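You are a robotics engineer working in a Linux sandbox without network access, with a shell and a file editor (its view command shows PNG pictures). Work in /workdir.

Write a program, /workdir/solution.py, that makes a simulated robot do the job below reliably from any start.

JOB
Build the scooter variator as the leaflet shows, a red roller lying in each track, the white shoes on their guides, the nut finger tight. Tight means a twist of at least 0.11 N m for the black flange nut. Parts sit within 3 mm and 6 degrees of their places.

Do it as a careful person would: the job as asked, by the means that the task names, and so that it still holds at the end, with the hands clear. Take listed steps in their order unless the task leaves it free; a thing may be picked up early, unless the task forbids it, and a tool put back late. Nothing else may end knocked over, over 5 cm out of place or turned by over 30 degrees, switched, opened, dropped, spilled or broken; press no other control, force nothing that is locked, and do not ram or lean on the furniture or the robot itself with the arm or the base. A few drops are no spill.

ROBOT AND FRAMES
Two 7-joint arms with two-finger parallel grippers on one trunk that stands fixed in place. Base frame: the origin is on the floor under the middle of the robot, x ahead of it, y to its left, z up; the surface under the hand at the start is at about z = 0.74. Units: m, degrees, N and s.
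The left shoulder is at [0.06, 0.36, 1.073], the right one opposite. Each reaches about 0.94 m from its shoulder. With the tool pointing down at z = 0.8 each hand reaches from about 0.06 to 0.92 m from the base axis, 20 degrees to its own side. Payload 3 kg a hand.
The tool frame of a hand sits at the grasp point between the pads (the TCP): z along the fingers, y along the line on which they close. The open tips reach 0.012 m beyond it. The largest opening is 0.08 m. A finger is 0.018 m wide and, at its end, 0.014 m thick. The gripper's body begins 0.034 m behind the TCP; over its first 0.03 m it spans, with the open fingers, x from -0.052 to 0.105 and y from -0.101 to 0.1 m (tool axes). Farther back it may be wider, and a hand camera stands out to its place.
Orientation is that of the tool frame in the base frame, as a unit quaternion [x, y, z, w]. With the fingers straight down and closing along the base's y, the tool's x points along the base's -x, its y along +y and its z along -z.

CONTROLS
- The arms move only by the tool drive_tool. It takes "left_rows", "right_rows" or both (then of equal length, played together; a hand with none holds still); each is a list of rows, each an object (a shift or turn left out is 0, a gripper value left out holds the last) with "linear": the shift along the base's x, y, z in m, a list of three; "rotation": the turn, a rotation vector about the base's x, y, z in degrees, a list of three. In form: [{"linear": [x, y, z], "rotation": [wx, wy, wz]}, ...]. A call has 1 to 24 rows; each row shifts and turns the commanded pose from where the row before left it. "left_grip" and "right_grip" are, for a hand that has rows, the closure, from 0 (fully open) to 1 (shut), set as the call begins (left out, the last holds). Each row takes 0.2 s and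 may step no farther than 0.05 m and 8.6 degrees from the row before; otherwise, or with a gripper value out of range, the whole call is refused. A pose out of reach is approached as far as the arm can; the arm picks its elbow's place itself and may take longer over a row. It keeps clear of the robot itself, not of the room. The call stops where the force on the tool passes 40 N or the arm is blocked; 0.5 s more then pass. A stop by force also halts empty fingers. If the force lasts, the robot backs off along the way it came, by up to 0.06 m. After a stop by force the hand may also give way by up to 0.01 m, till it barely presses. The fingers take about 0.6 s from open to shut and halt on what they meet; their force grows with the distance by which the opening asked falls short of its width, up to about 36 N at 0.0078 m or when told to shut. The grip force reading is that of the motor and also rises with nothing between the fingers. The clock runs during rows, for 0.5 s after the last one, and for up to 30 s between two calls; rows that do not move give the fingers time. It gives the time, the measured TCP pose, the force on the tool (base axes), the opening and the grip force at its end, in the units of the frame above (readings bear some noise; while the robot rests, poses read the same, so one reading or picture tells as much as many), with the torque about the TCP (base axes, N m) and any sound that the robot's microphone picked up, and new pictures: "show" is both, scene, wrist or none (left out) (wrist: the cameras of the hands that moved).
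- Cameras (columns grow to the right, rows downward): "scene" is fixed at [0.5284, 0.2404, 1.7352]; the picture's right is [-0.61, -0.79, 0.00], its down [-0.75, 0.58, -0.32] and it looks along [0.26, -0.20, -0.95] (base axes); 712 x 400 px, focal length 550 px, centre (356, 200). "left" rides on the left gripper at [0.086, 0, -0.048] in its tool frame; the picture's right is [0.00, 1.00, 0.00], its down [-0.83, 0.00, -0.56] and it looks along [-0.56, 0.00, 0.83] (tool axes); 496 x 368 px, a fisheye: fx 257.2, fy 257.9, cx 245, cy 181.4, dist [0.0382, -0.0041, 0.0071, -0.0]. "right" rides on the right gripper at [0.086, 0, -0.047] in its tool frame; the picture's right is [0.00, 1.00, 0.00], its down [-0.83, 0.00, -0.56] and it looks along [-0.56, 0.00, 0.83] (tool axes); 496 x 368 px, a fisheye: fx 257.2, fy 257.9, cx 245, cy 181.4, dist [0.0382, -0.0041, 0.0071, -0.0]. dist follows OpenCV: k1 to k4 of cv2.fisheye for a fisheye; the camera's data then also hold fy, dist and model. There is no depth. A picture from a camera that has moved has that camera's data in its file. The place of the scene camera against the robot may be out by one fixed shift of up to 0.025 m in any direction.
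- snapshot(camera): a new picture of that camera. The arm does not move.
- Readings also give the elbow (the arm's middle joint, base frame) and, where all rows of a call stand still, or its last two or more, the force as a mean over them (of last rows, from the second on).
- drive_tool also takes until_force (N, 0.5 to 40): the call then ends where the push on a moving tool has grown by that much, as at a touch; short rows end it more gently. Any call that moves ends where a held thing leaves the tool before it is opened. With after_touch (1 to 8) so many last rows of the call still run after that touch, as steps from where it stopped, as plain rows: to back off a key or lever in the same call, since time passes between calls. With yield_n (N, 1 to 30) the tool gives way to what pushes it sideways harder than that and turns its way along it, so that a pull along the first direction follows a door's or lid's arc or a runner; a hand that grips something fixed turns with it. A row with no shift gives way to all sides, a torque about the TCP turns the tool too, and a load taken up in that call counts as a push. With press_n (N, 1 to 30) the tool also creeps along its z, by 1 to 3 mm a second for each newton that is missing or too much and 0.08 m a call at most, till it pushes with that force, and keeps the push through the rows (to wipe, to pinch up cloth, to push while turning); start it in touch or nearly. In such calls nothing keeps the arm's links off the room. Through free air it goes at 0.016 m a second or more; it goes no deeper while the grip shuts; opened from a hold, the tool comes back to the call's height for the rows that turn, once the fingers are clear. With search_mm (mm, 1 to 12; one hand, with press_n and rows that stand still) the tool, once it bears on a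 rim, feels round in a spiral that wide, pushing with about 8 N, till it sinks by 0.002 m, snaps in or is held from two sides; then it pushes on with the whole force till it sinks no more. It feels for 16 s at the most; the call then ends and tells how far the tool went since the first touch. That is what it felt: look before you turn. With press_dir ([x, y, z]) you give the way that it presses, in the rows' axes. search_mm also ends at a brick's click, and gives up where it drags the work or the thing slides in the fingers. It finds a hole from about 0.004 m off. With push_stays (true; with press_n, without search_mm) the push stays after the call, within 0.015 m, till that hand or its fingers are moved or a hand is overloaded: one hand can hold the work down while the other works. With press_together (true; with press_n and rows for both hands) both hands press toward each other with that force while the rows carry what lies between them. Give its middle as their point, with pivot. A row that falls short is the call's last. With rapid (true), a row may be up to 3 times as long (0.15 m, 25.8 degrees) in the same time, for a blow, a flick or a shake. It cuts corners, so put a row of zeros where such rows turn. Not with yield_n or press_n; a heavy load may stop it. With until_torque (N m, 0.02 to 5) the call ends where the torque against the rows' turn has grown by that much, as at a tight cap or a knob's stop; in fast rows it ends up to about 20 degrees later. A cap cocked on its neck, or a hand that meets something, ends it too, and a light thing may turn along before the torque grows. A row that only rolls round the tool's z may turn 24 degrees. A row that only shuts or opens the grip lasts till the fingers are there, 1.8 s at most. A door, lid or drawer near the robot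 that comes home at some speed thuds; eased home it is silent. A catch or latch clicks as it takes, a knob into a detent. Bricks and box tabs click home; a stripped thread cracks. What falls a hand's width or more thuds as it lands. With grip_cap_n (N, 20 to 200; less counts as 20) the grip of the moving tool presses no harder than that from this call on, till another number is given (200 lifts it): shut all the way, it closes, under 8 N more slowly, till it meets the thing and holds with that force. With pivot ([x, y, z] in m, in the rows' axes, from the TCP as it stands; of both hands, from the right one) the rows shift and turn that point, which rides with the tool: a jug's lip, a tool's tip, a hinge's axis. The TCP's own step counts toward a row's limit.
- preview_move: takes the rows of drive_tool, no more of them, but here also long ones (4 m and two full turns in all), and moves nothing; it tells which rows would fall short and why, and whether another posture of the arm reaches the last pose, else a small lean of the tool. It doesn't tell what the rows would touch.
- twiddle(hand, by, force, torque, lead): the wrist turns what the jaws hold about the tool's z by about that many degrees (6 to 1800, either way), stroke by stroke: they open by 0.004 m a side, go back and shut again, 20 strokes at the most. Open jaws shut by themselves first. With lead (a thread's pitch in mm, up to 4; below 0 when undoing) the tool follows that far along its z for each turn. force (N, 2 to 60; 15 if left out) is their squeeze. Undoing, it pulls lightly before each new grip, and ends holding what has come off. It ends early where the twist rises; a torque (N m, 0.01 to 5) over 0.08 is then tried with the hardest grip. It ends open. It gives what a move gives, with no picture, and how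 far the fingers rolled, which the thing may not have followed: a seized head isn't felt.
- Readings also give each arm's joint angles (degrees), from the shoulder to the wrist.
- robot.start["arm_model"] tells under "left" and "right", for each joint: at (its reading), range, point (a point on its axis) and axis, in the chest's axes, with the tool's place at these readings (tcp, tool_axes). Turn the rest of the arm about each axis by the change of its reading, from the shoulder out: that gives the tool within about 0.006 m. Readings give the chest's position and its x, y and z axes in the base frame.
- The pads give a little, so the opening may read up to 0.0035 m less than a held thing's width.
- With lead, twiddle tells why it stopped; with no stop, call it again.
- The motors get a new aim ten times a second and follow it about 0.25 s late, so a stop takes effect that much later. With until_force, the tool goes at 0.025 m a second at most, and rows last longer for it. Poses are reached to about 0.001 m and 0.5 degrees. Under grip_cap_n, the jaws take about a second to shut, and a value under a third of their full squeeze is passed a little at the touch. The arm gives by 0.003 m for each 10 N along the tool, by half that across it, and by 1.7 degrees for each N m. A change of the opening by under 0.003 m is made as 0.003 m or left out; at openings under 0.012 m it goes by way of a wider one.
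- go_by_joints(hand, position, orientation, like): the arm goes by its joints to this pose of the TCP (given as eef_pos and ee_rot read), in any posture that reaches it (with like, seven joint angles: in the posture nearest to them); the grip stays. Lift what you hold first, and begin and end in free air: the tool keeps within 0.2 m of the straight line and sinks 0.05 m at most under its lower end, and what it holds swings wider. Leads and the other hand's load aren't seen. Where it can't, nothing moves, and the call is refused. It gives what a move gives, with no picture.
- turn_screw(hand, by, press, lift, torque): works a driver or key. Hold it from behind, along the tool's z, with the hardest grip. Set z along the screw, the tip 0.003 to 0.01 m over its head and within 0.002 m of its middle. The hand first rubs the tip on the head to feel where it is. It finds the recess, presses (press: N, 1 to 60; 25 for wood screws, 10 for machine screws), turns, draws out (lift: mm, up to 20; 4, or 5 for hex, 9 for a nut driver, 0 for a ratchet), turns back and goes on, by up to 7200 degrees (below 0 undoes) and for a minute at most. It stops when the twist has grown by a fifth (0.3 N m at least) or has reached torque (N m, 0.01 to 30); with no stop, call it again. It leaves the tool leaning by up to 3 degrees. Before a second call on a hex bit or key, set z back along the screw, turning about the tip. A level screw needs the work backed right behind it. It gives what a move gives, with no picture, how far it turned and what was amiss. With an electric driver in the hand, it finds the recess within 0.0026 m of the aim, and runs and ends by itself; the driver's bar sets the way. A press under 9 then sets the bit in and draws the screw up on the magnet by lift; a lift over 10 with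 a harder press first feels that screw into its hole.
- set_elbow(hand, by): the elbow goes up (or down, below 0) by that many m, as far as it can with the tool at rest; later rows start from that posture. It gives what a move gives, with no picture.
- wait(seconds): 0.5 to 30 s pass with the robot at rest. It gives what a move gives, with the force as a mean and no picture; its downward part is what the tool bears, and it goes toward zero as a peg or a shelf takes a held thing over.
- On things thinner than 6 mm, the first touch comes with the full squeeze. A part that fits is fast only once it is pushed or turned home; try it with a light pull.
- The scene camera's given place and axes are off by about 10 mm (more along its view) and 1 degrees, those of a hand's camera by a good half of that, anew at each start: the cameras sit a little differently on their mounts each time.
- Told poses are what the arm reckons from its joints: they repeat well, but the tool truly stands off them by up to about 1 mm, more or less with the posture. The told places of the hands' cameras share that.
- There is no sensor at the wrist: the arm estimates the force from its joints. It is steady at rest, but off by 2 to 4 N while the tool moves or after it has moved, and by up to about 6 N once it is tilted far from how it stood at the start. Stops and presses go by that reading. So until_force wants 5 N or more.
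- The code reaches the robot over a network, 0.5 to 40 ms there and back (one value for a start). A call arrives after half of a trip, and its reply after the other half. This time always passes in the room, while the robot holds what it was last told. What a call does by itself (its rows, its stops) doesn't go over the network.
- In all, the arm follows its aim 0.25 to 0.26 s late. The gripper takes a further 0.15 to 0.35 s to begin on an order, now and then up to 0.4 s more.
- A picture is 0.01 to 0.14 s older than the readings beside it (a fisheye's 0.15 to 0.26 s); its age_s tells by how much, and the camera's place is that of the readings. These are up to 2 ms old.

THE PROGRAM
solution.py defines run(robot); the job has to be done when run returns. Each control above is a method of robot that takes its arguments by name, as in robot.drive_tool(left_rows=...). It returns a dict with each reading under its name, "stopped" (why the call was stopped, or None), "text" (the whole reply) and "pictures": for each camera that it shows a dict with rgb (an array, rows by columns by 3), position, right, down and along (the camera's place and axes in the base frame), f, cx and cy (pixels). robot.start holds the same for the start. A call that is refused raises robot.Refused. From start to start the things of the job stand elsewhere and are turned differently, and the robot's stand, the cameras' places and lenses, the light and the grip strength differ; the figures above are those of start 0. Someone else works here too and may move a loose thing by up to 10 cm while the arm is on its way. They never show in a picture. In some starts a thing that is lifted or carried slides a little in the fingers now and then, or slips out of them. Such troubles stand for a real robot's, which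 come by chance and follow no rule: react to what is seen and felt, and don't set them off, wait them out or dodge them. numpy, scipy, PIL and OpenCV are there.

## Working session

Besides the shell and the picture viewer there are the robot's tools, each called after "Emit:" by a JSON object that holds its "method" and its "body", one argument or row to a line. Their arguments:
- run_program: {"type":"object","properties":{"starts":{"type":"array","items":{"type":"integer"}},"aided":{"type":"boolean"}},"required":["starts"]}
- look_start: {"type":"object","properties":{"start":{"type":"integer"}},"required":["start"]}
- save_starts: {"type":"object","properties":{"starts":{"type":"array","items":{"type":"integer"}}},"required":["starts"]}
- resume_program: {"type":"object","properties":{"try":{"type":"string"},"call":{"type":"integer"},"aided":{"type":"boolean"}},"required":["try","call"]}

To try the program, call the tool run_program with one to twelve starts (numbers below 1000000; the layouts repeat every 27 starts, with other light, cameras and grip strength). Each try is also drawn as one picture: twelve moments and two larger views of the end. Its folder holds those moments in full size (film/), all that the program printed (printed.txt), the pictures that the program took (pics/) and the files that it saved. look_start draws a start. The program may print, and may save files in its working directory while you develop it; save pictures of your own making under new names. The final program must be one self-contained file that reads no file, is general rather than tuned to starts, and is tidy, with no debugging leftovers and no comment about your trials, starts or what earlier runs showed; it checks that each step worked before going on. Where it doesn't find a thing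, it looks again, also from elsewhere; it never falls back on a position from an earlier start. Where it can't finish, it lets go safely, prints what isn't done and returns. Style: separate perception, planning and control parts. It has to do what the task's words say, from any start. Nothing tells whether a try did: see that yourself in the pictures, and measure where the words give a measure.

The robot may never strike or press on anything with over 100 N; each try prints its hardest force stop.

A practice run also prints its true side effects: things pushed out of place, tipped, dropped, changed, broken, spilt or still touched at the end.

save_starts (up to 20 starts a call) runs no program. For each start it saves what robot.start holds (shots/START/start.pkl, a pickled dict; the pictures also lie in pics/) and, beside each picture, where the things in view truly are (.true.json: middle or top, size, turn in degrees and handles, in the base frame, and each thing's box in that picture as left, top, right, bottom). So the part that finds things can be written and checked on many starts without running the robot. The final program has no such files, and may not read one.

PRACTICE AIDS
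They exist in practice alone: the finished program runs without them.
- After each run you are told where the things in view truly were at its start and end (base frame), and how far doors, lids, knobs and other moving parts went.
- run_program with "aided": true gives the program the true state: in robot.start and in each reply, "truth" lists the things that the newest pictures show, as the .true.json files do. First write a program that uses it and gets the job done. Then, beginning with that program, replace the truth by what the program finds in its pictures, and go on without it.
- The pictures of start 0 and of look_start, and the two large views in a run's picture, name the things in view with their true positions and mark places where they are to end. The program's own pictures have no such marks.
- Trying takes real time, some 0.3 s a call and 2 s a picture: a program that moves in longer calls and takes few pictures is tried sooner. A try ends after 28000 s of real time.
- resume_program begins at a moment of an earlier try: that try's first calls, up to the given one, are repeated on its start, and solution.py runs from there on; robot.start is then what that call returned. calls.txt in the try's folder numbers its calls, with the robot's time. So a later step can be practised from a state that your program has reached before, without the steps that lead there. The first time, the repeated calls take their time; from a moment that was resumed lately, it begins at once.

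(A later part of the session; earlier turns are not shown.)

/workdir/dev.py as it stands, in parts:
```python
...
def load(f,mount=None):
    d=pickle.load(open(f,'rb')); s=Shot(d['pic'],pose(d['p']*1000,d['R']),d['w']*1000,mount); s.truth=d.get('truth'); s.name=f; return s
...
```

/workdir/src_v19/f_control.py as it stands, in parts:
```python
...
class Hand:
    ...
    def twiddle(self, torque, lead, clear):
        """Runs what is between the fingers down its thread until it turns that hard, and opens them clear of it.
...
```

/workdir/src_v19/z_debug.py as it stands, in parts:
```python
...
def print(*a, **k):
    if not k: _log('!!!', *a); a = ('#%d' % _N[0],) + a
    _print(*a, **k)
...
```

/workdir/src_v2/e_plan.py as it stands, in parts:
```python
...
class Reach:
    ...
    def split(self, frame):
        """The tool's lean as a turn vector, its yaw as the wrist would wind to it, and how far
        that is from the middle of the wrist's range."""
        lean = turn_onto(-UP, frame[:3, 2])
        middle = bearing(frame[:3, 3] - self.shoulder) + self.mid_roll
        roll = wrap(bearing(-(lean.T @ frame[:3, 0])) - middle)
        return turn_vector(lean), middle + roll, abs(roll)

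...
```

View /tmp/end085.png

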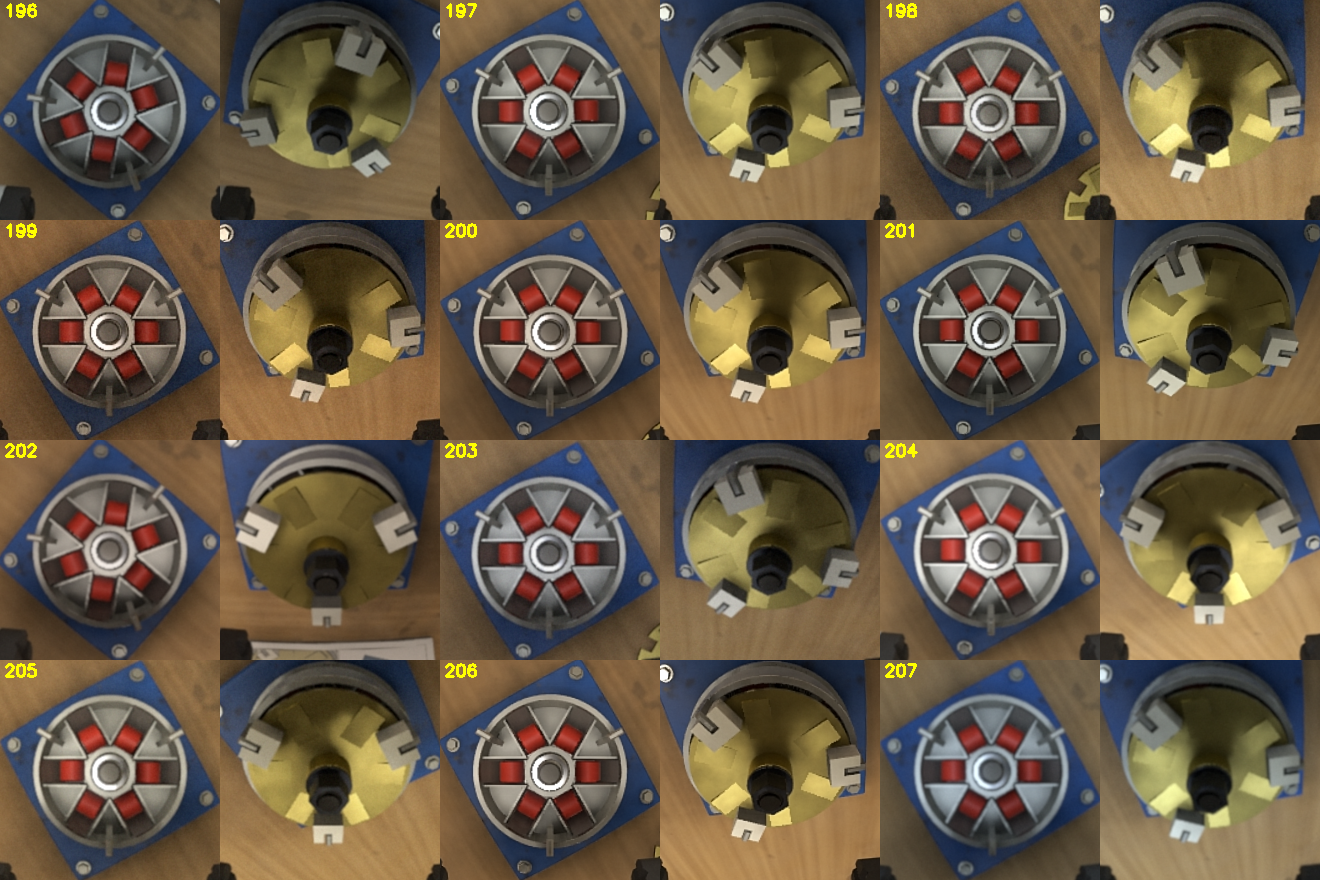

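Emit:
{"method": "run_program", "body": {
  "starts": [540019,540020,540021,540022,540023,540024,540025,540026,540027,540028,540029,540030],
  "aided": false
}}

```text
start 540019: the program ran to its end; ended at 1280 s after 532 calls; force stops 0; side effects: none; picture: runs/086_start540019/film.png
truly, at the start (base frame, m): pulley sleeve middle [0.716, -0.058, 0.761], turned -113.0 degrees; ramp plate middle [0.849, -0.078, 0.747], turned -89.0 degrees; red roller weight middle [0.754, 0.356, 0.757], turned -88.0 degrees; red roller weight middle [0.755, 0.33, 0.757], turned -90.0 degrees; red roller weight middle [0.755, 0.28, 0.757], turned -90.0 degrees; red roller weight middle [0.855, 0.38, 0.757], turned -90.0 degrees; red roller weight middle [0.852, 0.33, 0.757], turned -90.0 degrees; red roller weight middle [0.855, 0.28, 0.757], turned -90.0 degrees; white guide shoe middle [0.757, -0.05, 0.749], turned -22.0 degrees; white guide shoe middle [0.732, -0.123, 0.749], turned -3.0 degrees; white guide shoe middle [0.657, -0.134, 0.749], turned -31.0 degrees; black flange nut middle [0.928, -0.215, 0.746], turned -84.0 degrees
truly, at the end (base frame, m): ramp plate middle [0.785, 0.06, 0.801], turned 29.0 degrees; red roller weight middle [0.762, 0.047, 0.778], turned 30.0 degrees; white guide shoe middle [0.765, 0.026, 0.799], turned -121.0 degrees; white guide shoe middle [0.765, 0.095, 0.799], turned 120.0 degrees; white guide shoe middle [0.825, 0.06, 0.799], turned -1.0 degrees; black flange nut middle [0.785, 0.06, 0.815], turned 60.0 degrees; black damper rubber middle [0.685, -0.492, 0.754], turned -90.0 degrees; black damper rubber middle [0.685, -0.577, 0.754], turned -90.0 degrees; black damper rubber middle [0.81, -0.492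, 0.754], turned -90.0 degrees; black damper rubber middle [0.81, -0.577, 0.754], turned -90.0 degrees
Setback: the roller slipped out of the fingers.
Setback: the shoe slipped out of the fingers.
Setback: the nut slipped out of the fingers.
The variator is built and its nut is tight.

start 540020: the program ran to its end; ended at 1048 s after 443 calls; force stops 0; side effects: none; picture: runs/086_start540020/film.png
truly, at the start (base frame, m): pulley sleeve middle [0.648, 0.016, 0.761], turned -126.0 degrees; ramp plate middle [0.885, -0.112, 0.747], turned -116.0 degrees; red roller weight middle [0.755, 0.38, 0.757], turned -90.0 degrees; red roller weight middle [0.755, 0.33, 0.757], turned -90.0 degrees; red roller weight middle [0.755, 0.28, 0.757], turned -90.0 degrees; red roller weight middle [0.855, 0.38, 0.757], turned -90.0 degrees; red roller weight middle [0.851, 0.33, 0.757], turned -90.0 degrees; red roller weight middle [0.855, 0.28, 0.757], turned -90.0 degrees; white guide shoe middle [0.795, -0.172, 0.749], turned -28.0 degrees; white guide shoe middle [0.693, -0.24, 0.749], turned 30.0 degrees; white guide shoe middle [0.796, -0.301, 0.749], turned -27.0 degrees; black flange nut middle [0.865, -0.267, 0.746], turned -68.0 degrees
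truly, at the end (base frame, m): ramp plate middle [0.785, 0.06, 0.801], turned 29.0 degrees; red roller weight middle [0.762, 0.047, 0.778], turned -150.0 degrees; white guide shoe middle [0.765, 0.026, 0.799], turned -120.0 degrees; white guide shoe middle [0.825, 0.06, 0.799], turned -1.0 degrees; white guide shoe middle [0.766, 0.095, 0.799], turned 120.0 degrees; black flange nut middle [0.785, 0.06, 0.815], turned 116.0 degrees; black damper rubber middle [0.685, -0.492, 0.754], turned -90.0 degrees; black damper rubber middle [0.685, -0.577, 0.754], turned -90.0 degrees; black damper rubber middle [0.81, -0.492, 0.754], turned -90.0 degrees; black damper rubber middle [0.81, -0.577, 0.754], turned -90.0 degrees
Setback: the roller slipped out of the fingers.
The variator is built and its nut is tight.

start 540021: the program ran to its end; ended at 1004 s after 393 calls; force stops 0; side effects: none; picture: runs/086_start540021/film.png
truly, at the start (base frame, m): pulley sleeve middle [0.701, -0.113, 0.761], turned -91.0 degrees; ramp plate middle [0.843, -0.078, 0.747], turned -84.0 degrees; red roller weight middle [0.755, 0.38, 0.757], turned -90.0 degrees; red roller weight middle [0.755, 0.33, 0.757], turned -90.0 degrees; red roller weight middle [0.755, 0.28, 0.757], turned -90.0 degrees; red roller weight middle [0.855, 0.38, 0.757], turned -90.0 degrees; red roller weight middle [0.855, 0.33, 0.757], turned -90.0 degrees; red roller weight middle [0.855, 0.28, 0.757], turned -90.0 degrees; white guide shoe middle [0.827, -0.17, 0.749], turned 2.0 degrees; white guide shoe middle [0.675, -0.212, 0.749], turned -34.0 degrees; white guide shoe middle [0.679, -0.265, 0.749], turned 9.0 degrees; black flange nut middle [0.883, -0.233, 0.746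], turned -129.0 degrees; black damper rubber middle [0.685, -0.492, 0.754], turned -90.0 degrees
truly, at the end (base frame, m): ramp plate middle [0.785, 0.06, 0.801], turned 29.0 degrees; white guide shoe middle [0.825, 0.06, 0.799], turned -1.0 degrees; white guide shoe middle [0.765, 0.026, 0.799], turned -120.0 degrees; white guide shoe middle [0.766, 0.095, 0.799], turned 120.0 degrees; black flange nut middle [0.785, 0.06, 0.815], turned -1.0 degrees; black damper rubber middle [0.685, -0.492, 0.754], turned -90.0 degrees; black damper rubber middle [0.685, -0.577, 0.754], turned -90.0 degrees; black damper rubber middle [0.81, -0.492, 0.754], turned -90.0 degrees; black damper rubber middle [0.81, -0.577, 0.754], turned -90.0 degrees
The variator is built and its nut is tight.

start 540022: the program ran to its end; ended at 930 s after 393 calls; force stops 0; side effects: none; picture: runs/086_start540022/film.png
truly, at the start (base frame, m): pulley sleeve middle [0.697, -0.036, 0.761], turned -107.0 degrees; ramp plate middle [0.908, -0.127, 0.747], turned -96.0 degrees; red roller weight middle [0.748, 0.398, 0.758], turned -88.0 degrees; red roller weight middle [0.755, 0.33, 0.757], turned -90.0 degrees; red roller weight middle [0.755, 0.28, 0.757], turned -90.0 degrees; red roller weight middle [0.855, 0.38, 0.757], turned -90.0 degrees; red roller weight middle [0.855, 0.33, 0.757], turned -90.0 degrees; red roller weight middle [0.855, 0.28, 0.757], turned -90.0 degrees; white guide shoe middle [0.76, -0.108, 0.749], turned -17.0 degrees; white guide shoe middle [0.825, -0.129, 0.749], turned -37.0 degrees; white guide shoe middle [0.761, -0.228, 0.749], turned 10.0 degrees; black flange nut middle [0.709, -0.247, 0.746], turned -130.0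 degrees
truly, at the end (base frame, m): ramp plate middle [0.785, 0.06, 0.801], turned 29.0 degrees; red roller weight middle [0.762, 0.047, 0.778], turned 30.0 degrees; white guide shoe middle [0.825, 0.06, 0.799], turned 0.0 degrees; white guide shoe middle [0.766, 0.094, 0.799], turned 120.0 degrees; white guide shoe middle [0.765, 0.026, 0.799], turned -120.0 degrees; black flange nut middle [0.785, 0.06, 0.815], turned -179.0 degrees; black damper rubber middle [0.685, -0.492, 0.754], turned -90.0 degrees; black damper rubber middle [0.685, -0.577, 0.754], turned -90.0 degrees; black damper rubber middle [0.81, -0.492, 0.754], turned -90.0 degrees; black damper rubber middle [0.81, -0.577, 0.754], turned -90.0 degrees
The variator is built and its nut is tight.

start 540023: the program ran to its end; ended at 890 s after 398 calls; force stops 0; side effects: none; picture: runs/086_start540023/film.png
truly, at the start (base frame, m): pulley sleeve middle [0.68, -0.119, 0.761], turned -125.0 degrees; ramp plate middle [0.844, -0.11, 0.747], turned -96.0 degrees; red roller weight middle [0.755, 0.38, 0.757], turned -90.0 degrees; red roller weight middle [0.755, 0.33, 0.757], turned -90.0 degrees; red roller weight middle [0.755, 0.28, 0.757], turned -90.0 degrees; red roller weight middle [0.855, 0.38, 0.757], turned -90.0 degrees; red roller weight middle [0.855, 0.33, 0.757], turned -90.0 degrees; red roller weight middle [0.853, 0.28, 0.757], turned -90.0 degrees; white guide shoe middle [0.684, -0.036, 0.749], turned 31.0 degrees; white guide shoe middle [0.749, -0.163, 0.749], turned -32.0 degrees; white guide shoe middle [0.807, -0.189, 0.749], turned -3.0 degrees; black flange nut middle [0.825, -0.307, 0.746], turned -122.0 degrees
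truly, at the end (base frame, m): ramp plate middle [0.785, 0.06, 0.801], turned -90.0 degrees; red roller weight middle [0.762, 0.048, 0.778], turned 30.0 degrees; white guide shoe middle [0.825, 0.06, 0.799], turned 0.0 degrees; white guide shoe middle [0.766, 0.094, 0.799], turned 120.0 degrees; white guide shoe middle [0.765, 0.026, 0.799], turned -121.0 degrees; black flange nut middle [0.785, 0.06, 0.815], turned -115.0 degrees; black damper rubber middle [0.685, -0.492, 0.754], turned -90.0 degrees; black damper rubber middle [0.685, -0.577, 0.754], turned -90.0 degrees; black damper rubber middle [0.81, -0.492, 0.754], turned -90.0 degrees; black damper rubber middle [0.81, -0.577, 0.754], turned -90.0 degrees
The variator is built and its nut is tight.

start 540024: the program ran to its end; ended at 830 s after 370 calls; force stops 0; side effects: none; picture: runs/086_start540024/film.png
truly, at the start (base frame, m): pulley sleeve middle [0.629, -0.018, 0.761], turned -96.0 degrees; ramp plate middle [0.866, -0.118, 0.747], turned -92.0 degrees; red roller weight middle [0.755, 0.38, 0.757], turned -90.0 degrees; red roller weight middle [0.755, 0.33, 0.757], turned -90.0 degrees; red roller weight middle [0.755, 0.28, 0.757], turned -90.0 degrees; red roller weight middle [0.855, 0.38, 0.757], turned -90.0 degrees; red roller weight middle [0.855, 0.33, 0.757], turned -90.0 degrees; red roller weight middle [0.855, 0.28, 0.757], turned -90.0 degrees; white guide shoe middle [0.651, -0.066, 0.749], turned -3.0 degrees; white guide shoe middle [0.674, -0.15, 0.749], turned -39.0 degrees; white guide shoe middle [0.717, -0.154, 0.749], turned 19.0 degrees; black flange nut middle [0.831, -0.249, 0.746], turned -128.0 degrees; black damper rubber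 middle [0.685, -0.492, 0.754], turned -90.0 degrees
truly, at the end (base frame, m): ramp plate middle [0.785, 0.06, 0.801], turned 29.0 degrees; red roller weight middle [0.762, 0.047, 0.778], turned 30.0 degrees; white guide shoe middle [0.825, 0.06, 0.799], turned -1.0 degrees; white guide shoe middle [0.766, 0.095, 0.799], turned 120.0 degrees; white guide shoe middle [0.765, 0.026, 0.799], turned -120.0 degrees; black flange nut middle [0.785, 0.06, 0.815], turned 59.0 degrees; black damper rubber middle [0.685, -0.492, 0.754], turned -90.0 degrees; black damper rubber middle [0.685, -0.577, 0.754], turned -90.0 degrees; black damper rubber middle [0.81, -0.492, 0.754], turned -90.0 degrees; black damper rubber middle [0.81, -0.577, 0.754], turned -90.0 degrees
The variator is built and its nut is tight.

start 540025: the program ran to its end; ended at 949 s after 373 calls; force stops 0; side effects: none; picture: runs/086_start540025/film.png
truly, at the start (base frame, m): pulley sleeve middle [0.659, 0.003, 0.761], turned -84.0 degrees; ramp plate middle [0.876, -0.152, 0.747], turned -92.0 degrees; red roller weight middle [0.754, 0.38, 0.757], turned -90.0 degrees; red roller weight middle [0.755, 0.33, 0.757], turned -90.0 degrees; red roller weight middle [0.755, 0.28, 0.757], turned -90.0 degrees; red roller weight middle [0.856, 0.38, 0.757], turned -90.0 degrees; red roller weight middle [0.855, 0.33, 0.757], turned -90.0 degrees; red roller weight middle [0.855, 0.28, 0.757], turned -90.0 degrees; white guide shoe middle [0.68, -0.063, 0.749], turned 11.0 degrees; white guide shoe middle [0.628, -0.215, 0.749], turned 1.0 degrees; white guide shoe middle [0.681, -0.276, 0.749], turned 5.0 degrees; black flange nut middle [0.918, -0.266, 0.746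], turned -112.0 degrees; black damper rubber middle [0.685, -0.492, 0.754], turned -90.0 degrees; black damper rubber middle [0.81, -0.492, 0.754], turned -90.0 degrees
truly, at the end (base frame, m): ramp plate middle [0.785, 0.06, 0.801], turned 28.0 degrees; white guide shoe middle [0.825, 0.06, 0.799], turned 0.0 degrees; white guide shoe middle [0.766, 0.095, 0.799], turned 120.0 degrees; white guide shoe middle [0.765, 0.026, 0.799], turned -120.0 degrees; black flange nut middle [0.785, 0.06, 0.815], turned 60.0 degrees; black damper rubber middle [0.685, -0.492, 0.754], turned -90.0 degrees; black damper rubber middle [0.685, -0.577, 0.754], turned -90.0 degrees; black damper rubber middle [0.81, -0.492, 0.754], turned -90.0 degrees; black damper rubber middle [0.81, -0.577, 0.754], turned -90.0 degrees
The variator is built and its nut is tight.

start 540026: the program ran to its end; ended at 867 s after 383 calls; force stops 0; side effects: none; picture: runs/086_start540026/film.png
truly, at the start (base frame, m): pulley sleeve middle [0.701, -0.07, 0.761], turned -57.0 degrees; ramp plate middle [0.84, -0.158, 0.747], turned -97.0 degrees; red roller weight middle [0.762, 0.38, 0.757], turned -90.0 degrees; red roller weight middle [0.755, 0.33, 0.757], turned -90.0 degrees; red roller weight middle [0.755, 0.28, 0.757], turned -90.0 degrees; red roller weight middle [0.855, 0.38, 0.757], turned -90.0 degrees; red roller weight middle [0.86, 0.33, 0.757], turned -90.0 degrees; red roller weight middle [0.855, 0.28, 0.757], turned -90.0 degrees; white guide shoe middle [0.643, -0.118, 0.749], turned 17.0 degrees; white guide shoe middle [0.753, -0.09, 0.749], turned -36.0 degrees; white guide shoe middle [0.823, -0.24, 0.749], turned -21.0 degrees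; black flange nut middle [0.834, -0.296, 0.746], turned -106.0 degrees
truly, at the end (base frame, m): ramp plate middle [0.785, 0.06, 0.801], turned 29.0 degrees; red roller weight middle [0.762, 0.047, 0.778], turned 30.0 degrees; white guide shoe middle [0.825, 0.06, 0.799], turned -1.0 degrees; white guide shoe middle [0.766, 0.095, 0.799], turned 120.0 degrees; white guide shoe middle [0.765, 0.026, 0.799], turned -120.0 degrees; black flange nut middle [0.785, 0.06, 0.815], turned 0.0 degrees; black damper rubber middle [0.685, -0.492, 0.754], turned -90.0 degrees; black damper rubber middle [0.685, -0.577, 0.754], turned -90.0 degrees; black damper rubber middle [0.81, -0.492, 0.754], turned -90.0 degrees; black damper rubber middle [0.81, -0.577, 0.754], turned -90.0 degrees
The variator is built and its nut is tight.

start 540027: the program ran to its end; ended at 871 s after 385 calls; force stops 0; side effects: none; picture: runs/086_start540027/film.png
truly, at the start (base frame, m): pulley sleeve middle [0.665, -0.001, 0.761], turned -65.0 degrees; ramp plate middle [0.869, -0.165, 0.747], turned -63.0 degrees; red roller weight middle [0.755, 0.38, 0.757], turned -90.0 degrees; red roller weight middle [0.755, 0.33, 0.757], turned -90.0 degrees; red roller weight middle [0.755, 0.28, 0.757], turned -90.0 degrees; red roller weight middle [0.855, 0.38, 0.757], turned -90.0 degrees; red roller weight middle [0.848, 0.33, 0.757], turned -90.0 degrees; red roller weight middle [0.855, 0.28, 0.757], turned -90.0 degrees; white guide shoe middle [0.679, -0.193, 0.749], turned -14.0 degrees; white guide shoe middle [0.664, -0.239, 0.749], turned 26.0 degrees; white guide shoe middle [0.741, -0.312, 0.749], turned 25.0 degrees; black flange nut middle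 [0.91, -0.28, 0.746], turned -77.0 degrees; black damper rubber middle [0.685, -0.492, 0.754], turned -90.0 degrees; black damper rubber middle [0.81, -0.492, 0.754], turned -90.0 degrees
truly, at the end (base frame, m): ramp plate middle [0.785, 0.06, 0.801], turned 30.0 degrees; white guide shoe middle [0.825, 0.06, 0.799], turned -1.0 degrees; white guide shoe middle [0.766, 0.095, 0.799], turned 120.0 degrees; white guide shoe middle [0.765, 0.026, 0.799], turned -121.0 degrees; black flange nut middle [0.785, 0.06, 0.815], turned 61.0 degrees; black damper rubber middle [0.685, -0.492, 0.754], turned -90.0 degrees; black damper rubber middle [0.685, -0.577, 0.754], turned -90.0 degrees; black damper rubber middle [0.81, -0.492, 0.754], turned -90.0 degrees; black damper rubber middle [0.81, -0.577, 0.754], turned -90.0 degrees
The variator is built and its nut is tight.

start 540028: the program ran to its end; ended at 941 s after 398 calls; force stops 0; side effects: none; picture: runs/086_start540028/film.png
truly, at the start (base frame, m): pulley sleeve middle [0.767, -0.12, 0.761], turned -127.0 degrees; ramp plate middle [0.901, -0.122, 0.747], turned -83.0 degrees; red roller weight middle [0.759, 0.351, 0.757], turned 90.0 degrees; red roller weight middle [0.755, 0.33, 0.757], turned -90.0 degrees; red roller weight middle [0.763, 0.304, 0.757], turned -90.0 degrees; red roller weight middle [0.851, 0.38, 0.757], turned -90.0 degrees; red roller weight middle [0.855, 0.33, 0.757], turned -90.0 degrees; red roller weight middle [0.855, 0.28, 0.757], turned -90.0 degrees; white guide shoe middle [0.691, -0.11, 0.749], turned 5.0 degrees; white guide shoe middle [0.72, -0.23, 0.749], turned 28.0 degrees; white guide shoe middle [0.653, -0.206, 0.749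], turned 24.0 degrees; black flange nut middle [0.793, -0.207, 0.746], turned -92.0 degrees
truly, at the end (base frame, m): ramp plate middle [0.785, 0.06, 0.801], turned 29.0 degrees; red roller weight middle [0.762, 0.048, 0.778], turned 30.0 degrees; white guide shoe middle [0.825, 0.06, 0.799], turned -1.0 degrees; white guide shoe middle [0.765, 0.026, 0.799], turned -121.0 degrees; white guide shoe middle [0.766, 0.095, 0.799], turned 120.0 degrees; black flange nut middle [0.785, 0.06, 0.815], turned -120.0 degrees; black damper rubber middle [0.685, -0.492, 0.754], turned -90.0 degrees; black damper rubber middle [0.685, -0.577, 0.754], turned -90.0 degrees; black damper rubber middle [0.81, -0.492, 0.754], turned -90.0 degrees; black damper rubber middle [0.81, -0.577, 0.754], turned -90.0 degrees
The variator is built and its nut is tight.

start 540029: the program ran to its end; ended at 1109 s after 456 calls; force stops 0; side effects: none; picture: runs/086_start540029/film.png
truly, at the start (base frame, m): pulley sleeve middle [0.683, -0.128, 0.761], turned -104.0 degrees; ramp plate middle [0.828, -0.126, 0.747], turned -90.0 degrees; red roller weight middle [0.755, 0.38, 0.757], turned -90.0 degrees; red roller weight middle [0.755, 0.33, 0.757], turned -90.0 degrees; red roller weight middle [0.754, 0.28, 0.757], turned -90.0 degrees; red roller weight middle [0.855, 0.38, 0.757], turned -90.0 degrees; red roller weight middle [0.857, 0.33, 0.757], turned -90.0 degrees; red roller weight middle [0.857, 0.287, 0.757], turned -87.0 degrees; white guide shoe middle [0.711, -0.201, 0.749], turned 17.0 degrees; white guide shoe middle [0.745, -0.123, 0.749], turned -2.0 degrees; white guide shoe middle [0.769, -0.292, 0.749], turned 3.0 degrees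; black flange nut middle [0.712, -0.263, 0.746], turned -102.0 degrees; black damper rubber middle [0.685, -0.492, 0.754], turned -90.0 degrees
truly, at the end (base frame, m): ramp plate middle [0.785, 0.06, 0.801], turned -91.0 degrees; white guide shoe middle [0.825, 0.06, 0.799], turned 0.0 degrees; white guide shoe middle [0.765, 0.026, 0.799], turned -120.0 degrees; white guide shoe middle [0.766, 0.095, 0.799], turned 120.0 degrees; black flange nut middle [0.785, 0.06, 0.815], turned -119.0 degrees; black damper rubber middle [0.685, -0.492, 0.754], turned -90.0 degrees; black damper rubber middle [0.685, -0.577, 0.754], turned -90.0 degrees; black damper rubber middle [0.81, -0.492, 0.754], turned -90.0 degrees; black damper rubber middle [0.81, -0.577, 0.754], turned -90.0 degrees
Setback: the roller slipped out of the fingers.
Setback: the ramp plate slipped out of the fingers.
Setback: the ramp plate slipped out of the fingers.
The variator is built and its nut is tight.

start 540030: the program ran to its end; ended at 1372 s after 531 calls; force stops 0; side effects: none; picture: runs/086_start540030/film.png
truly, at the start (base frame, m): pulley sleeve middle [0.68, -0.001, 0.761], turned -67.0 degrees; ramp plate middle [0.831, -0.164, 0.747], turned -87.0 degrees; red roller weight middle [0.755, 0.38, 0.757], turned -90.0 degrees; red roller weight middle [0.755, 0.33, 0.757], turned -90.0 degrees; red roller weight middle [0.755, 0.28, 0.757], turned -90.0 degrees; red roller weight middle [0.854, 0.38, 0.757], turned -90.0 degrees; red roller weight middle [0.855, 0.33, 0.757], turned -90.0 degrees; red roller weight middle [0.855, 0.28, 0.757], turned -90.0 degrees; white guide shoe middle [0.706, -0.107, 0.749], turned -3.0 degrees;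 white guide shoe middle [0.7, -0.232, 0.749], turned -10.0 degrees; white guide shoe middle [0.656, -0.162, 0.749], turned 1.0 degrees; black flange nut middle [0.916, -0.199, 0.746], turned -82.0 degrees
truly, at the end (base frame, m): ramp plate middle [0.785, 0.06, 0.801], turned 29.0 degrees; red roller weight middle [0.762, 0.047, 0.778], turned 30.0 degrees; white guide shoe middle [0.825, 0.06, 0.799], turned 0.0 degrees; white guide shoe middle [0.765, 0.026, 0.799], turned -120.0 degrees; white guide shoe middle [0.766, 0.095, 0.799], turned 120.0 degrees; black flange nut middle [0.785, 0.06, 0.815], turned 62.0 degrees; black damper rubber middle [0.685, -0.492, 0.754], turned -90.0 degrees; black damper rubber middle [0.685, -0.577, 0.754], turned -90.0 degrees; black damper rubber middle [0.81, -0.492, 0.754], turned -90.0 degrees; black damper rubber middle [0.81, -0.577, 0.754], turned -90.0 degrees
Setback: the sleeve slipped out of the fingers.
Setback: the roller slipped out of the fingers.
Setback: the shoe slipped out of the fingers.
The variator is built and its nut is tight.
```

```bash
cd /workdir; grep -h -i -E "twiddle|wrench|pried|torque" runs/084_start186/printed.txt runs/084_start187/printed.txt runs/084_start188/printed.txt | cut -c1-330 | head -20
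```

```text
(no output)
```

```bash
cd /workdir && cmp solution.py final_v19.py && echo same && python - <<'EOF'
import glob,cv2,numpy as np,json
tiles=[]
for d in sorted(glob.glob('runs/086_start*')):
    fs=sorted(glob.glob(d+'/pics/*_left.png'),key=lambda f:int(f.split('/')[-1].split('_')[0]))
    last=json.load(open(fs[-2].replace('.png','.json')))
    best=None
    for f in fs:
        j=json.load(open(f.replace('.png','.json')))
        if np.linalg.norm(np.array(j['position'])-np.array(last['position']))<0.004:
            im=cv2.imread(f).astype(int); c=im[80:280,145:345]
            r=((c[...,2]>1.9*c[...,1])&(c[...,2]>60)).sum()
            if best is None or r>best[0]: best=(r,f)
    a=cv2.imread(best[1])[70:290,135:355]; b=cv2.imread(fs[-1])[70:290,135:355]
    t=np.hstack([a,b]).copy(); cv2.putText(t,d[-6:],(4,16),0,0.55,(0,255,255),2); tiles.append(t)
cv2.imwrite('/tmp/end086.png',np.vstack([np.hstack(tiles[i:i+3]) for i in range(0,12,3)]))
EOF
tail -22 runs/086_start540024/calls.txt; tail -22 runs/086_start540026/calls.txt; cat runs/08[56]_start*/printed.txt | sort | uniq -c; grep -l slipped runs/08[56]_start*/printed.txt | wc -l
```

```text
same
349 760.0 s twiddle
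350 761.1 s drive_tool
351 763.6 s drive_tool
352 795.9 s twiddle
353 797.0 s drive_tool
354 798.4 s drive_tool
355 799.5 s drive_tool
356 800.8 s drive_tool
357 801.5 s drive_tool
358 804.7 s drive_tool
359 805.4 s drive_tool
360 808.7 s drive_tool
361 810.4 s drive_tool
362 813.0 s drive_tool
363 815.1 s drive_tool
364 816.4 s drive_tool
365 817.5 s drive_tool
366 821.2 s drive_tool
367 822.0 s drive_tool
368 824.3 s drive_tool
369 825.0 s drive_tool
370 830.1 s drive_tool
362 804.1 s twiddle
363 805.2 s drive_tool
364 807.7 s drive_tool
365 831.9 s twiddle
366 833.0 s drive_tool
367 834.6 s drive_tool
368 835.7 s drive_tool
369 837.2 s drive_tool
370 838.0 s drive_tool
371 840.2 s drive_tool
372 841.0 s drive_tool
373 845.0 s drive_tool
374 846.8 s drive_tool
375 849.1 s drive_tool
376 851.2 s drive_tool
377 852.8 s drive_tool
378 853.9 s drive_tool
379 857.9 s drive_tool
380 858.6 s drive_tool
381 860.4 s drive_tool
382 861.1 s drive_tool
383 866.5 s drive_tool
      1 Setback: the nut sits badly in the fingers.
      1 Setback: the nut slipped out of the fingers.
      2 Setback: the ramp plate slipped out of the fingers.
      5 Setback: the roller slipped out of the fingers.
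      4 Setback: the shoe slipped out of the fingers.
      1 Setback: the sleeve slipped out of the fingers.
     24 The variator is built and its nut is tight.
7
```

View /tmp/end086.png

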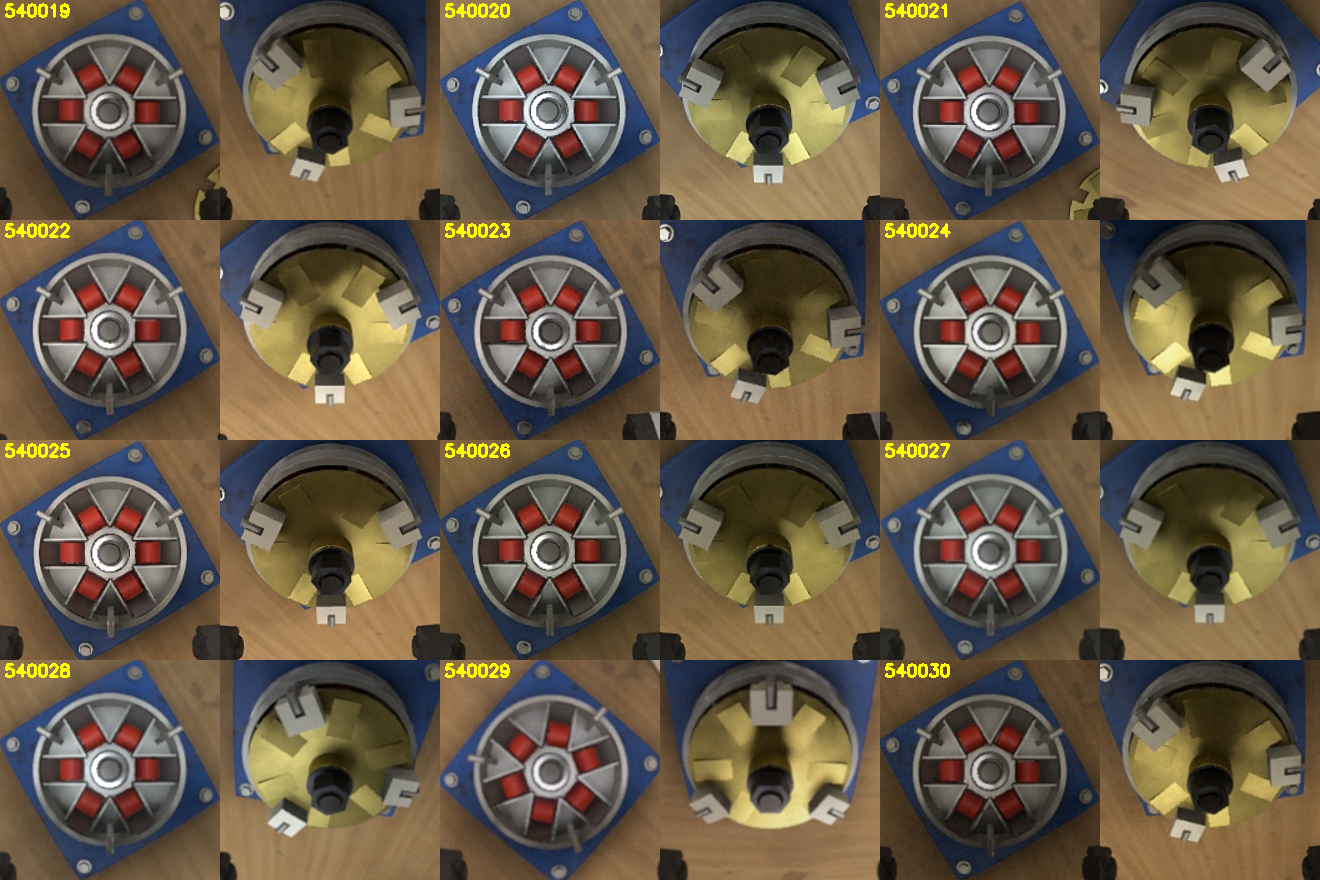

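```bash
cd /workdir && cat > solution.py <<'EOF'
def run(robot):
    S={"linear":[0,0,0]}
    r=robot.start
    print('start',r['left_eef_pos'],r['left_gripper_width'],r['left_moment'])
    r=robot.drive_tool(left_rows=[S]*8,left_grip=1,grip_cap_n=200)
    m0=r['left_moment'][2]
    print('gripped',r['left_gripper_width'],r['left_gripper_force'],r['left_moment'])
    for k in range(10):
        r=robot.drive_tool(left_rows=[{"rotation":[0,0,-0.75]}]*2+[S]*3)
        print('turned',1.5*(k+1),'width',r['left_gripper_width'],'twist',round(r['left_moment'][2]-m0,3))
        if abs(r['left_moment'][2]-m0)>0.2: break
    robot.drive_tool(left_rows=[S]*4,left_grip=0.6)
    robot.drive_tool(left_rows=[{"linear":[0,0,0.02]}]*4+[S],show='both')
EOF
```

```text
(no output)
```

Emit:
{"method": "resume_program", "body": {
  "try": "086_start540024",
  "call": 364,
  "aided": false
}}

```text
start 540024: the program ran to its end; ended at 837 s after 13 calls; force stops 0; side effects: none; picture: runs/087_start540024/film.png
truly, at the start (base frame, m): pulley sleeve middle [0.629, -0.018, 0.761], turned -96.0 degrees; ramp plate middle [0.866, -0.118, 0.747], turned -92.0 degrees; red roller weight middle [0.755, 0.38, 0.757], turned -90.0 degrees; red roller weight middle [0.755, 0.33, 0.757], turned -90.0 degrees; red roller weight middle [0.755, 0.28, 0.757], turned -90.0 degrees; red roller weight middle [0.855, 0.38, 0.757], turned -90.0 degrees; red roller weight middle [0.855, 0.33, 0.757], turned -90.0 degrees; red roller weight middle [0.855, 0.28, 0.757], turned -90.0 degrees; white guide shoe middle [0.651, -0.066, 0.749], turned -3.0 degrees; white guide shoe middle [0.674, -0.15, 0.749], turned -39.0 degrees; white guide shoe middle [0.717, -0.154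, 0.749], turned 19.0 degrees; black flange nut middle [0.831, -0.249, 0.746], turned -128.0 degrees; black damper rubber middle [0.685, -0.492, 0.754], turned -90.0 degrees
truly, at the end (base frame, m): ramp plate middle [0.785, 0.06, 0.801], turned 28.0 degrees; red roller weight middle [0.762, 0.047, 0.778], turned 30.0 degrees; white guide shoe middle [0.825, 0.059, 0.799], turned 0.0 degrees; white guide shoe middle [0.766, 0.095, 0.799], turned 120.0 degrees; white guide shoe middle [0.765, 0.026, 0.799], turned -120.0 degrees; black flange nut middle [0.785, 0.06, 0.815], turned 56.0 degrees; leaflet middle [1.064, 0.018, 0.873], turned -96.0 degrees; black damper rubber middle [0.685, -0.492, 0.754], turned -90.0 degrees; black damper rubber middle [0.685, -0.577, 0.754], turned -90.0 degrees; black damper rubber middle [0.81, -0.492, 0.754], turned -90.0 degrees; black damper rubber middle [0.81, -0.577, 0.754], turned -90.0 degrees
start [0.7853, 0.0575, 0.8236] 0.029 [-0.31, -0.34, 0.07]
gripped 0.0179 35.7 [-0.34, -0.23, 0.18]
turned 1.5 width 0.018 twist 0.06
turned 3.0 width 0.0181 twist -0.02
turned 4.5 width 0.0182 twist 0.0
turned 6.0 width 0.0183 twist 0.02
turned 7.5 width 0.0184 twist 0.13
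turned 9.0 width 0.0184 twist 0.05
turned 10.5 width 0.0185 twist 0.11
turned 12.0 width 0.0185 twist 0.06
turned 13.5 width 0.0186 twist -0.08
turned 15.0 width 0.0186 twist -0.06
```

Emit:
{"method": "resume_program", "body": {
  "try": "086_start540026",
  "call": 377,
  "aided": false
}}

```text
start 540026: the program ran to its end; ended at 874 s after 13 calls; force stops 0; side effects: none; picture: runs/088_start540026/film.png
truly, at the start (base frame, m): pulley sleeve middle [0.701, -0.07, 0.761], turned -57.0 degrees; ramp plate middle [0.84, -0.158, 0.747], turned -97.0 degrees; red roller weight middle [0.762, 0.38, 0.757], turned -90.0 degrees; red roller weight middle [0.755, 0.33, 0.757], turned -90.0 degrees; red roller weight middle [0.755, 0.28, 0.757], turned -90.0 degrees; red roller weight middle [0.855, 0.38, 0.757], turned -90.0 degrees; red roller weight middle [0.86, 0.33, 0.757], turned -90.0 degrees; red roller weight middle [0.855, 0.28, 0.757], turned -90.0 degrees; white guide shoe middle [0.643, -0.118, 0.749], turned 17.0 degrees; white guide shoe middle [0.753, -0.09, 0.749], turned -36.0 degrees; white guide shoe middle [0.823, -0.24, 0.749], turned -21.0 degrees; black flange nut middle [0.834, -0.296, 0.746], turned -106.0 degrees
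truly, at the end (base frame, m): ramp plate middle [0.785, 0.06, 0.801], turned 28.0 degrees; white guide shoe middle [0.825, 0.06, 0.799], turned -1.0 degrees; white guide shoe middle [0.766, 0.095, 0.799], turned 120.0 degrees; white guide shoe middle [0.765, 0.026, 0.799], turned -120.0 degrees; black flange nut middle [0.785, 0.06, 0.815], turned -1.0 degrees; leaflet middle [1.033, 0.01, 0.873], turned -87.0 degrees; black damper rubber middle [0.685, -0.492, 0.754], turned -90.0 degrees; black damper rubber middle [0.685, -0.577, 0.754], turned -90.0 degrees; black damper rubber middle [0.81, -0.492, 0.754], turned -90.0 degrees; black damper rubber middle [0.81, -0.577, 0.754], turned -90.0 degrees
start [0.7851, 0.0604, 0.8248] 0.0287 [-0.17, -0.06, 0.13]
gripped 0.0178 25.3 [-0.18, 0.03, 0.27]
turned 1.5 width 0.0178 twist 0.02
turned 3.0 width 0.0178 twist 0.03
turned 4.5 width 0.0182 twist 0.01
turned 6.0 width 0.0182 twist 0.06
turned 7.5 width 0.0182 twist -0.07
turned 9.0 width 0.0185 twist -0.06
turned 10.5 width 0.0185 twist 0.02
turned 12.0 width 0.0185 twist 0.04
turned 13.5 width 0.0185 twist 0.08
turned 15.0 width 0.0185 twist -0.04
```

```bash
cd /workdir && cp final_v19.py solution.py && cmp solution.py runs/086_start540024/solution.py && echo restored
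```

```text
restored
```

```bash
cd /workdir && cat > solution.py <<'EOF'
import numpy as np
def run(robot):
    S={"linear":[0,0,0]}
    def mean(n=25):
        rs=[robot.wait(seconds=0.5) for _ in range(n)]
        m=np.array([r['left_moment'][2] for r in rs])
        return round(m.mean(),3),round(m.std()/n**.5,3),rs[-1]['left_gripper_width'],rs[-1]['left_gripper_force']
    print('open (moment z, s.e., width, grip)',mean())
    robot.drive_tool(left_rows=[S]*8,left_grip=1,grip_cap_n=200)
    print('gripped',mean())
    for k in range(3):
        robot.drive_tool(left_rows=[{"rotation":[0,0,-2]}]*3+[S]*3)
        print('turned',6*(k+1),mean())
    robot.drive_tool(left_rows=[S]*4,left_grip=0.62)
    print('open again',mean())
    robot.drive_tool(left_rows=[{"linear":[0,0,0.02]}]*4+[S],show='both')
EOF
```

```text
(no output)
```

Emit:
{"method": "resume_program", "body": {
  "try": "086_start540026",
  "call": 377,
  "aided": false
}}

```text
start 540026: the program ran to its end; ended at 1017 s after 156 calls; force stops 0; side effects: none; picture: runs/089_start540026/film.png
truly, at the start (base frame, m): pulley sleeve middle [0.701, -0.07, 0.761], turned -57.0 degrees; ramp plate middle [0.84, -0.158, 0.747], turned -97.0 degrees; red roller weight middle [0.762, 0.38, 0.757], turned -90.0 degrees; red roller weight middle [0.755, 0.33, 0.757], turned -90.0 degrees; red roller weight middle [0.755, 0.28, 0.757], turned -90.0 degrees; red roller weight middle [0.855, 0.38, 0.757], turned -90.0 degrees; red roller weight middle [0.86, 0.33, 0.757], turned -90.0 degrees; red roller weight middle [0.855, 0.28, 0.757], turned -90.0 degrees; white guide shoe middle [0.643, -0.118, 0.749], turned 17.0 degrees; white guide shoe middle [0.753, -0.09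, 0.749], turned -36.0 degrees; white guide shoe middle [0.823, -0.24, 0.749], turned -21.0 degrees; black flange nut middle [0.834, -0.296, 0.746], turned -106.0 degrees
truly, at the end (base frame, m): ramp plate middle [0.785, 0.06, 0.801], turned 29.0 degrees; white guide shoe middle [0.825, 0.06, 0.799], turned 0.0 degrees; white guide shoe middle [0.766, 0.095, 0.799], turned 120.0 degrees; white guide shoe middle [0.765, 0.026, 0.799], turned -120.0 degrees; black flange nut middle [0.785, 0.06, 0.815], turned -2.0 degrees; leaflet middle [1.033, 0.01, 0.873], turned -87.0 degrees; black damper rubber middle [0.685, -0.492, 0.754], turned -90.0 degrees; black damper rubber middle [0.685, -0.577, 0.754], turned -90.0 degrees; black damper rubber middle [0.81, -0.492, 0.754], turned -90.0 degrees; black damper rubber middle [0.81, -0.577, 0.754], turned -90.0 degrees
open (moment z, s.e., width, grip) (np.float64(0.142), np.float64(0.001), 0.0287, 0.0)
gripped (np.float64(0.268), np.float64(0.006), 0.0175, 25.5)
turned 6 (np.float64(0.262), np.float64(0.005), 0.0182, 25.2)
turned 12 (np.float64(0.264), np.float64(0.005), 0.0185, 25.0)
turned 18 (np.float64(0.187), np.float64(0.006), 0.0189, 24.6)
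open again (np.float64(0.142), np.float64(0.002), 0.0308, 0.1)
```

Emit:
{"method": "resume_program", "body": {
  "try": "086_start540024",
  "call": 364,
  "aided": false
}}

```text
start 540024: the program ran to its end; ended at 979 s after 156 calls; force stops 0; side effects: none; picture: runs/090_start540024/film.png
truly, at the start (base frame, m): pulley sleeve middle [0.629, -0.018, 0.761], turned -96.0 degrees; ramp plate middle [0.866, -0.118, 0.747], turned -92.0 degrees; red roller weight middle [0.755, 0.38, 0.757], turned -90.0 degrees; red roller weight middle [0.755, 0.33, 0.757], turned -90.0 degrees; red roller weight middle [0.755, 0.28, 0.757], turned -90.0 degrees; red roller weight middle [0.855, 0.38, 0.757], turned -90.0 degrees; red roller weight middle [0.855, 0.33, 0.757], turned -90.0 degrees; red roller weight middle [0.855, 0.28, 0.757], turned -90.0 degrees; white guide shoe middle [0.651, -0.066, 0.749], turned -3.0 degrees; white guide shoe middle [0.674, -0.15, 0.749], turned -39.0 degrees; white guide shoe middle [0.717, -0.154, 0.749], turned 19.0 degrees; black flange nut middle [0.831, -0.249, 0.746], turned -128.0 degrees; black damper rubber middle [0.685, -0.492, 0.754], turned -90.0 degrees
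truly, at the end (base frame, m): ramp plate middle [0.785, 0.06, 0.801], turned 29.0 degrees; red roller weight middle [0.762, 0.047, 0.778], turned 30.0 degrees; white guide shoe middle [0.825, 0.06, 0.799], turned 0.0 degrees; white guide shoe middle [0.766, 0.095, 0.799], turned 120.0 degrees; white guide shoe middle [0.765, 0.026, 0.799], turned -120.0 degrees; black flange nut middle [0.785, 0.06, 0.815], turned 56.0 degrees; leaflet middle [1.064, 0.018, 0.873], turned -96.0 degrees; black damper rubber middle [0.685, -0.492, 0.754], turned -90.0 degrees; black damper rubber middle [0.685, -0.577, 0.754], turned -90.0 degrees; black damper rubber middle [0.81, -0.492, 0.754], turned -90.0 degrees; black damper rubber middle [0.81, -0.577, 0.754], turned -90.0 degrees
open (moment z, s.e., width, grip) (np.float64(0.074), np.float64(0.001), 0.029, 0.0)
gripped (np.float64(0.237), np.float64(0.007), 0.0177, 35.9)
turned 6 (np.float64(0.302), np.float64(0.01), 0.0181, 36.1)
turned 12 (np.float64(0.121), np.float64(0.01), 0.0185, 36.8)
turned 18 (np.float64(0.034), np.float64(0.011), 0.0186, 36.1)
open again (np.float64(0.003), np.float64(0.001), 0.0306, 0.1)
```

```bash
cd /workdir && cp final_v19.py solution.py && cmp solution.py runs/086_start540024/solution.py && echo restored; grep -rh -i -E "torque asked|too hard" runs/*/printed.txt | cut -c1-300 | sed -E 's/[0-9]+\.?[0-9]*/N/g' | sort | uniq -c | sort -rn | head -8
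```

```text
restored
```

```bash
cd /workdir && cat > solution.py <<'EOF'
import numpy as np
def run(robot):
    S={"linear":[0,0,0]}
    def nut(tag):
        robot.drive_tool(left_rows=[S]*3,left_grip=0.55)
        r=robot.drive_tool(left_rows=[S],show='wrist')
        t=r.get('truth')
        if isinstance(t,dict): t=t.get('things',t)
        print(tag,[{k:v for k,v in x.items() if k in('middle','turn','turn_deg','yaw','turned')} or x for x in t if 'nut' in str(x)] if isinstance(t,list) else str(t)[:600], 'j7',r['left_joint angles'][-1])
    def tw(**k):
        r=robot.twiddle(hand='left',**k)
        print('  twiddle',k,'->',r['stopped'],'|',[l for l in r['text'].splitlines() if 'roll' in l or 'twi' in l][:3])
    nut('as left by the program')
    robot.drive_tool(left_rows=[{"rotation":[0,0,5]}]*3+[S]*2,grip_cap_n=200)
    tw(by=-120,force=40,lead=-1.25)
    nut('loosened')
    tw(by=-60,force=40,lead=-1.25)
    nut('loosened')
    for q in (0.05,0.11,0.15,0.2,0.3):
        tw(by=400,force=20,torque=q,lead=1.25)
        nut(f'after {q}')
    robot.drive_tool(left_rows=[{"linear":[0,0,0.02]}]*4+[S],show='both')
EOF
```

```text
(no output)
```

Emit:
{"method": "resume_program", "body": {
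  "try": "086_start540024",
  "call": 364,
  "aided": true
}}

```text
start 540024: the program ran to its end; ended at 988 s after 25 calls; force stops 0; side effects: none; picture: runs/091_start540024/film.png
truly, at the start (base frame, m): pulley sleeve middle [0.629, -0.018, 0.761], turned -96.0 degrees; ramp plate middle [0.866, -0.118, 0.747], turned -92.0 degrees; red roller weight middle [0.755, 0.38, 0.757], turned -90.0 degrees; red roller weight middle [0.755, 0.33, 0.757], turned -90.0 degrees; red roller weight middle [0.755, 0.28, 0.757], turned -90.0 degrees; red roller weight middle [0.855, 0.38, 0.757], turned -90.0 degrees; red roller weight middle [0.855, 0.33, 0.757], turned -90.0 degrees; red roller weight middle [0.855, 0.28, 0.757], turned -90.0 degrees; white guide shoe middle [0.651, -0.066, 0.749], turned -3.0 degrees; white guide shoe middle [0.674, -0.15, 0.749], turned -39.0 degrees; white guide shoe middle [0.717, -0.154, 0.749], turned 19.0 degrees; black flange nut middle [0.831, -0.249, 0.746], turned -128.0 degrees; black damper rubber middle [0.685, -0.492, 0.754], turned -90.0 degrees
truly, at the end (base frame, m): ramp plate middle [0.785, 0.06, 0.801], turned 29.0 degrees; red roller weight middle [0.762, 0.047, 0.778], turned 30.0 degrees; white guide shoe middle [0.825, 0.06, 0.799], turned 0.0 degrees; white guide shoe middle [0.766, 0.095, 0.799], turned 120.0 degrees; white guide shoe middle [0.765, 0.026, 0.799], turned -120.0 degrees; black flange nut middle [0.785, 0.06, 0.815], turned 61.0 degrees; leaflet middle [1.064, 0.018, 0.873], turned -96.0 degrees; black damper rubber middle [0.685, -0.492, 0.754], turned -90.0 degrees; black damper rubber middle [0.685, -0.577, 0.754], turned -90.0 degrees; black damper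 rubber middle [0.81, -0.492, 0.754], turned -90.0 degrees; black damper rubber middle [0.81, -0.577, 0.754], turned -90.0 degrees
as left by the program [{'yaw': 59.0}] j7 -21.1
  twiddle {'by': -120, 'force': 40, 'lead': -1.25} -> None | ['fingers rolled: -120.0']
loosened [{'yaw': 179.0}] j7 -7.4
  twiddle {'by': -60, 'force': 40, 'lead': -1.25} -> None | ['fingers rolled: -60.0']
loosened [{'yaw': -121.0}] j7 49.2
  twiddle {'by': 400, 'force': 20, 'torque': 0.05, 'lead': 1.25} -> the twist at the wrist rose to the torque asked for | ['fingers rolled: 144.0', 'stopped: the twist at the wrist rose to the torque asked for']
after 0.05 [{'yaw': 93.0}] j7 -88.1
  twiddle {'by': 400, 'force': 20, 'torque': 0.11, 'lead': 1.25} -> the twist at the wrist rose to the torque asked for | ['fingers rolled: 2.0', 'stopped: the twist at the wrist rose to the torque asked for']
after 0.11 [{'yaw': 83.0}] j7 -98.1
  twiddle {'by': 400, 'force': 20, 'torque': 0.15, 'lead': 1.25} -> the twist at the wrist rose to the torque asked for | ['fingers rolled: 2.0', 'stopped: the twist at the wrist rose to the torque asked for']
after 0.15 [{'yaw': 77.0}] j7 -103.8
  twiddle {'by': 400, 'force': 20, 'torque': 0.2, 'lead': 1.25} -> the twist at the wrist rose to the torque asked for | ['fingers rolled: 2.0', 'stopped: the twist at the wrist rose to the torque asked for']
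after 0.2 [{'yaw': 70.0}] j7 -109.9
  twiddle {'by': 400, 'force': 20, 'torque': 0.3, 'lead': 1.25} -> None | ['fingers rolled: 400.0']
after 0.3 [{'yaw': 61.0}] j7 17.3
```

```bash
cd /workdir && cp solution.py probe_nut.py && cp final_v19.py solution.py && cmp solution.py runs/086_start540024/solution.py && echo restored
```

```text
restored
```

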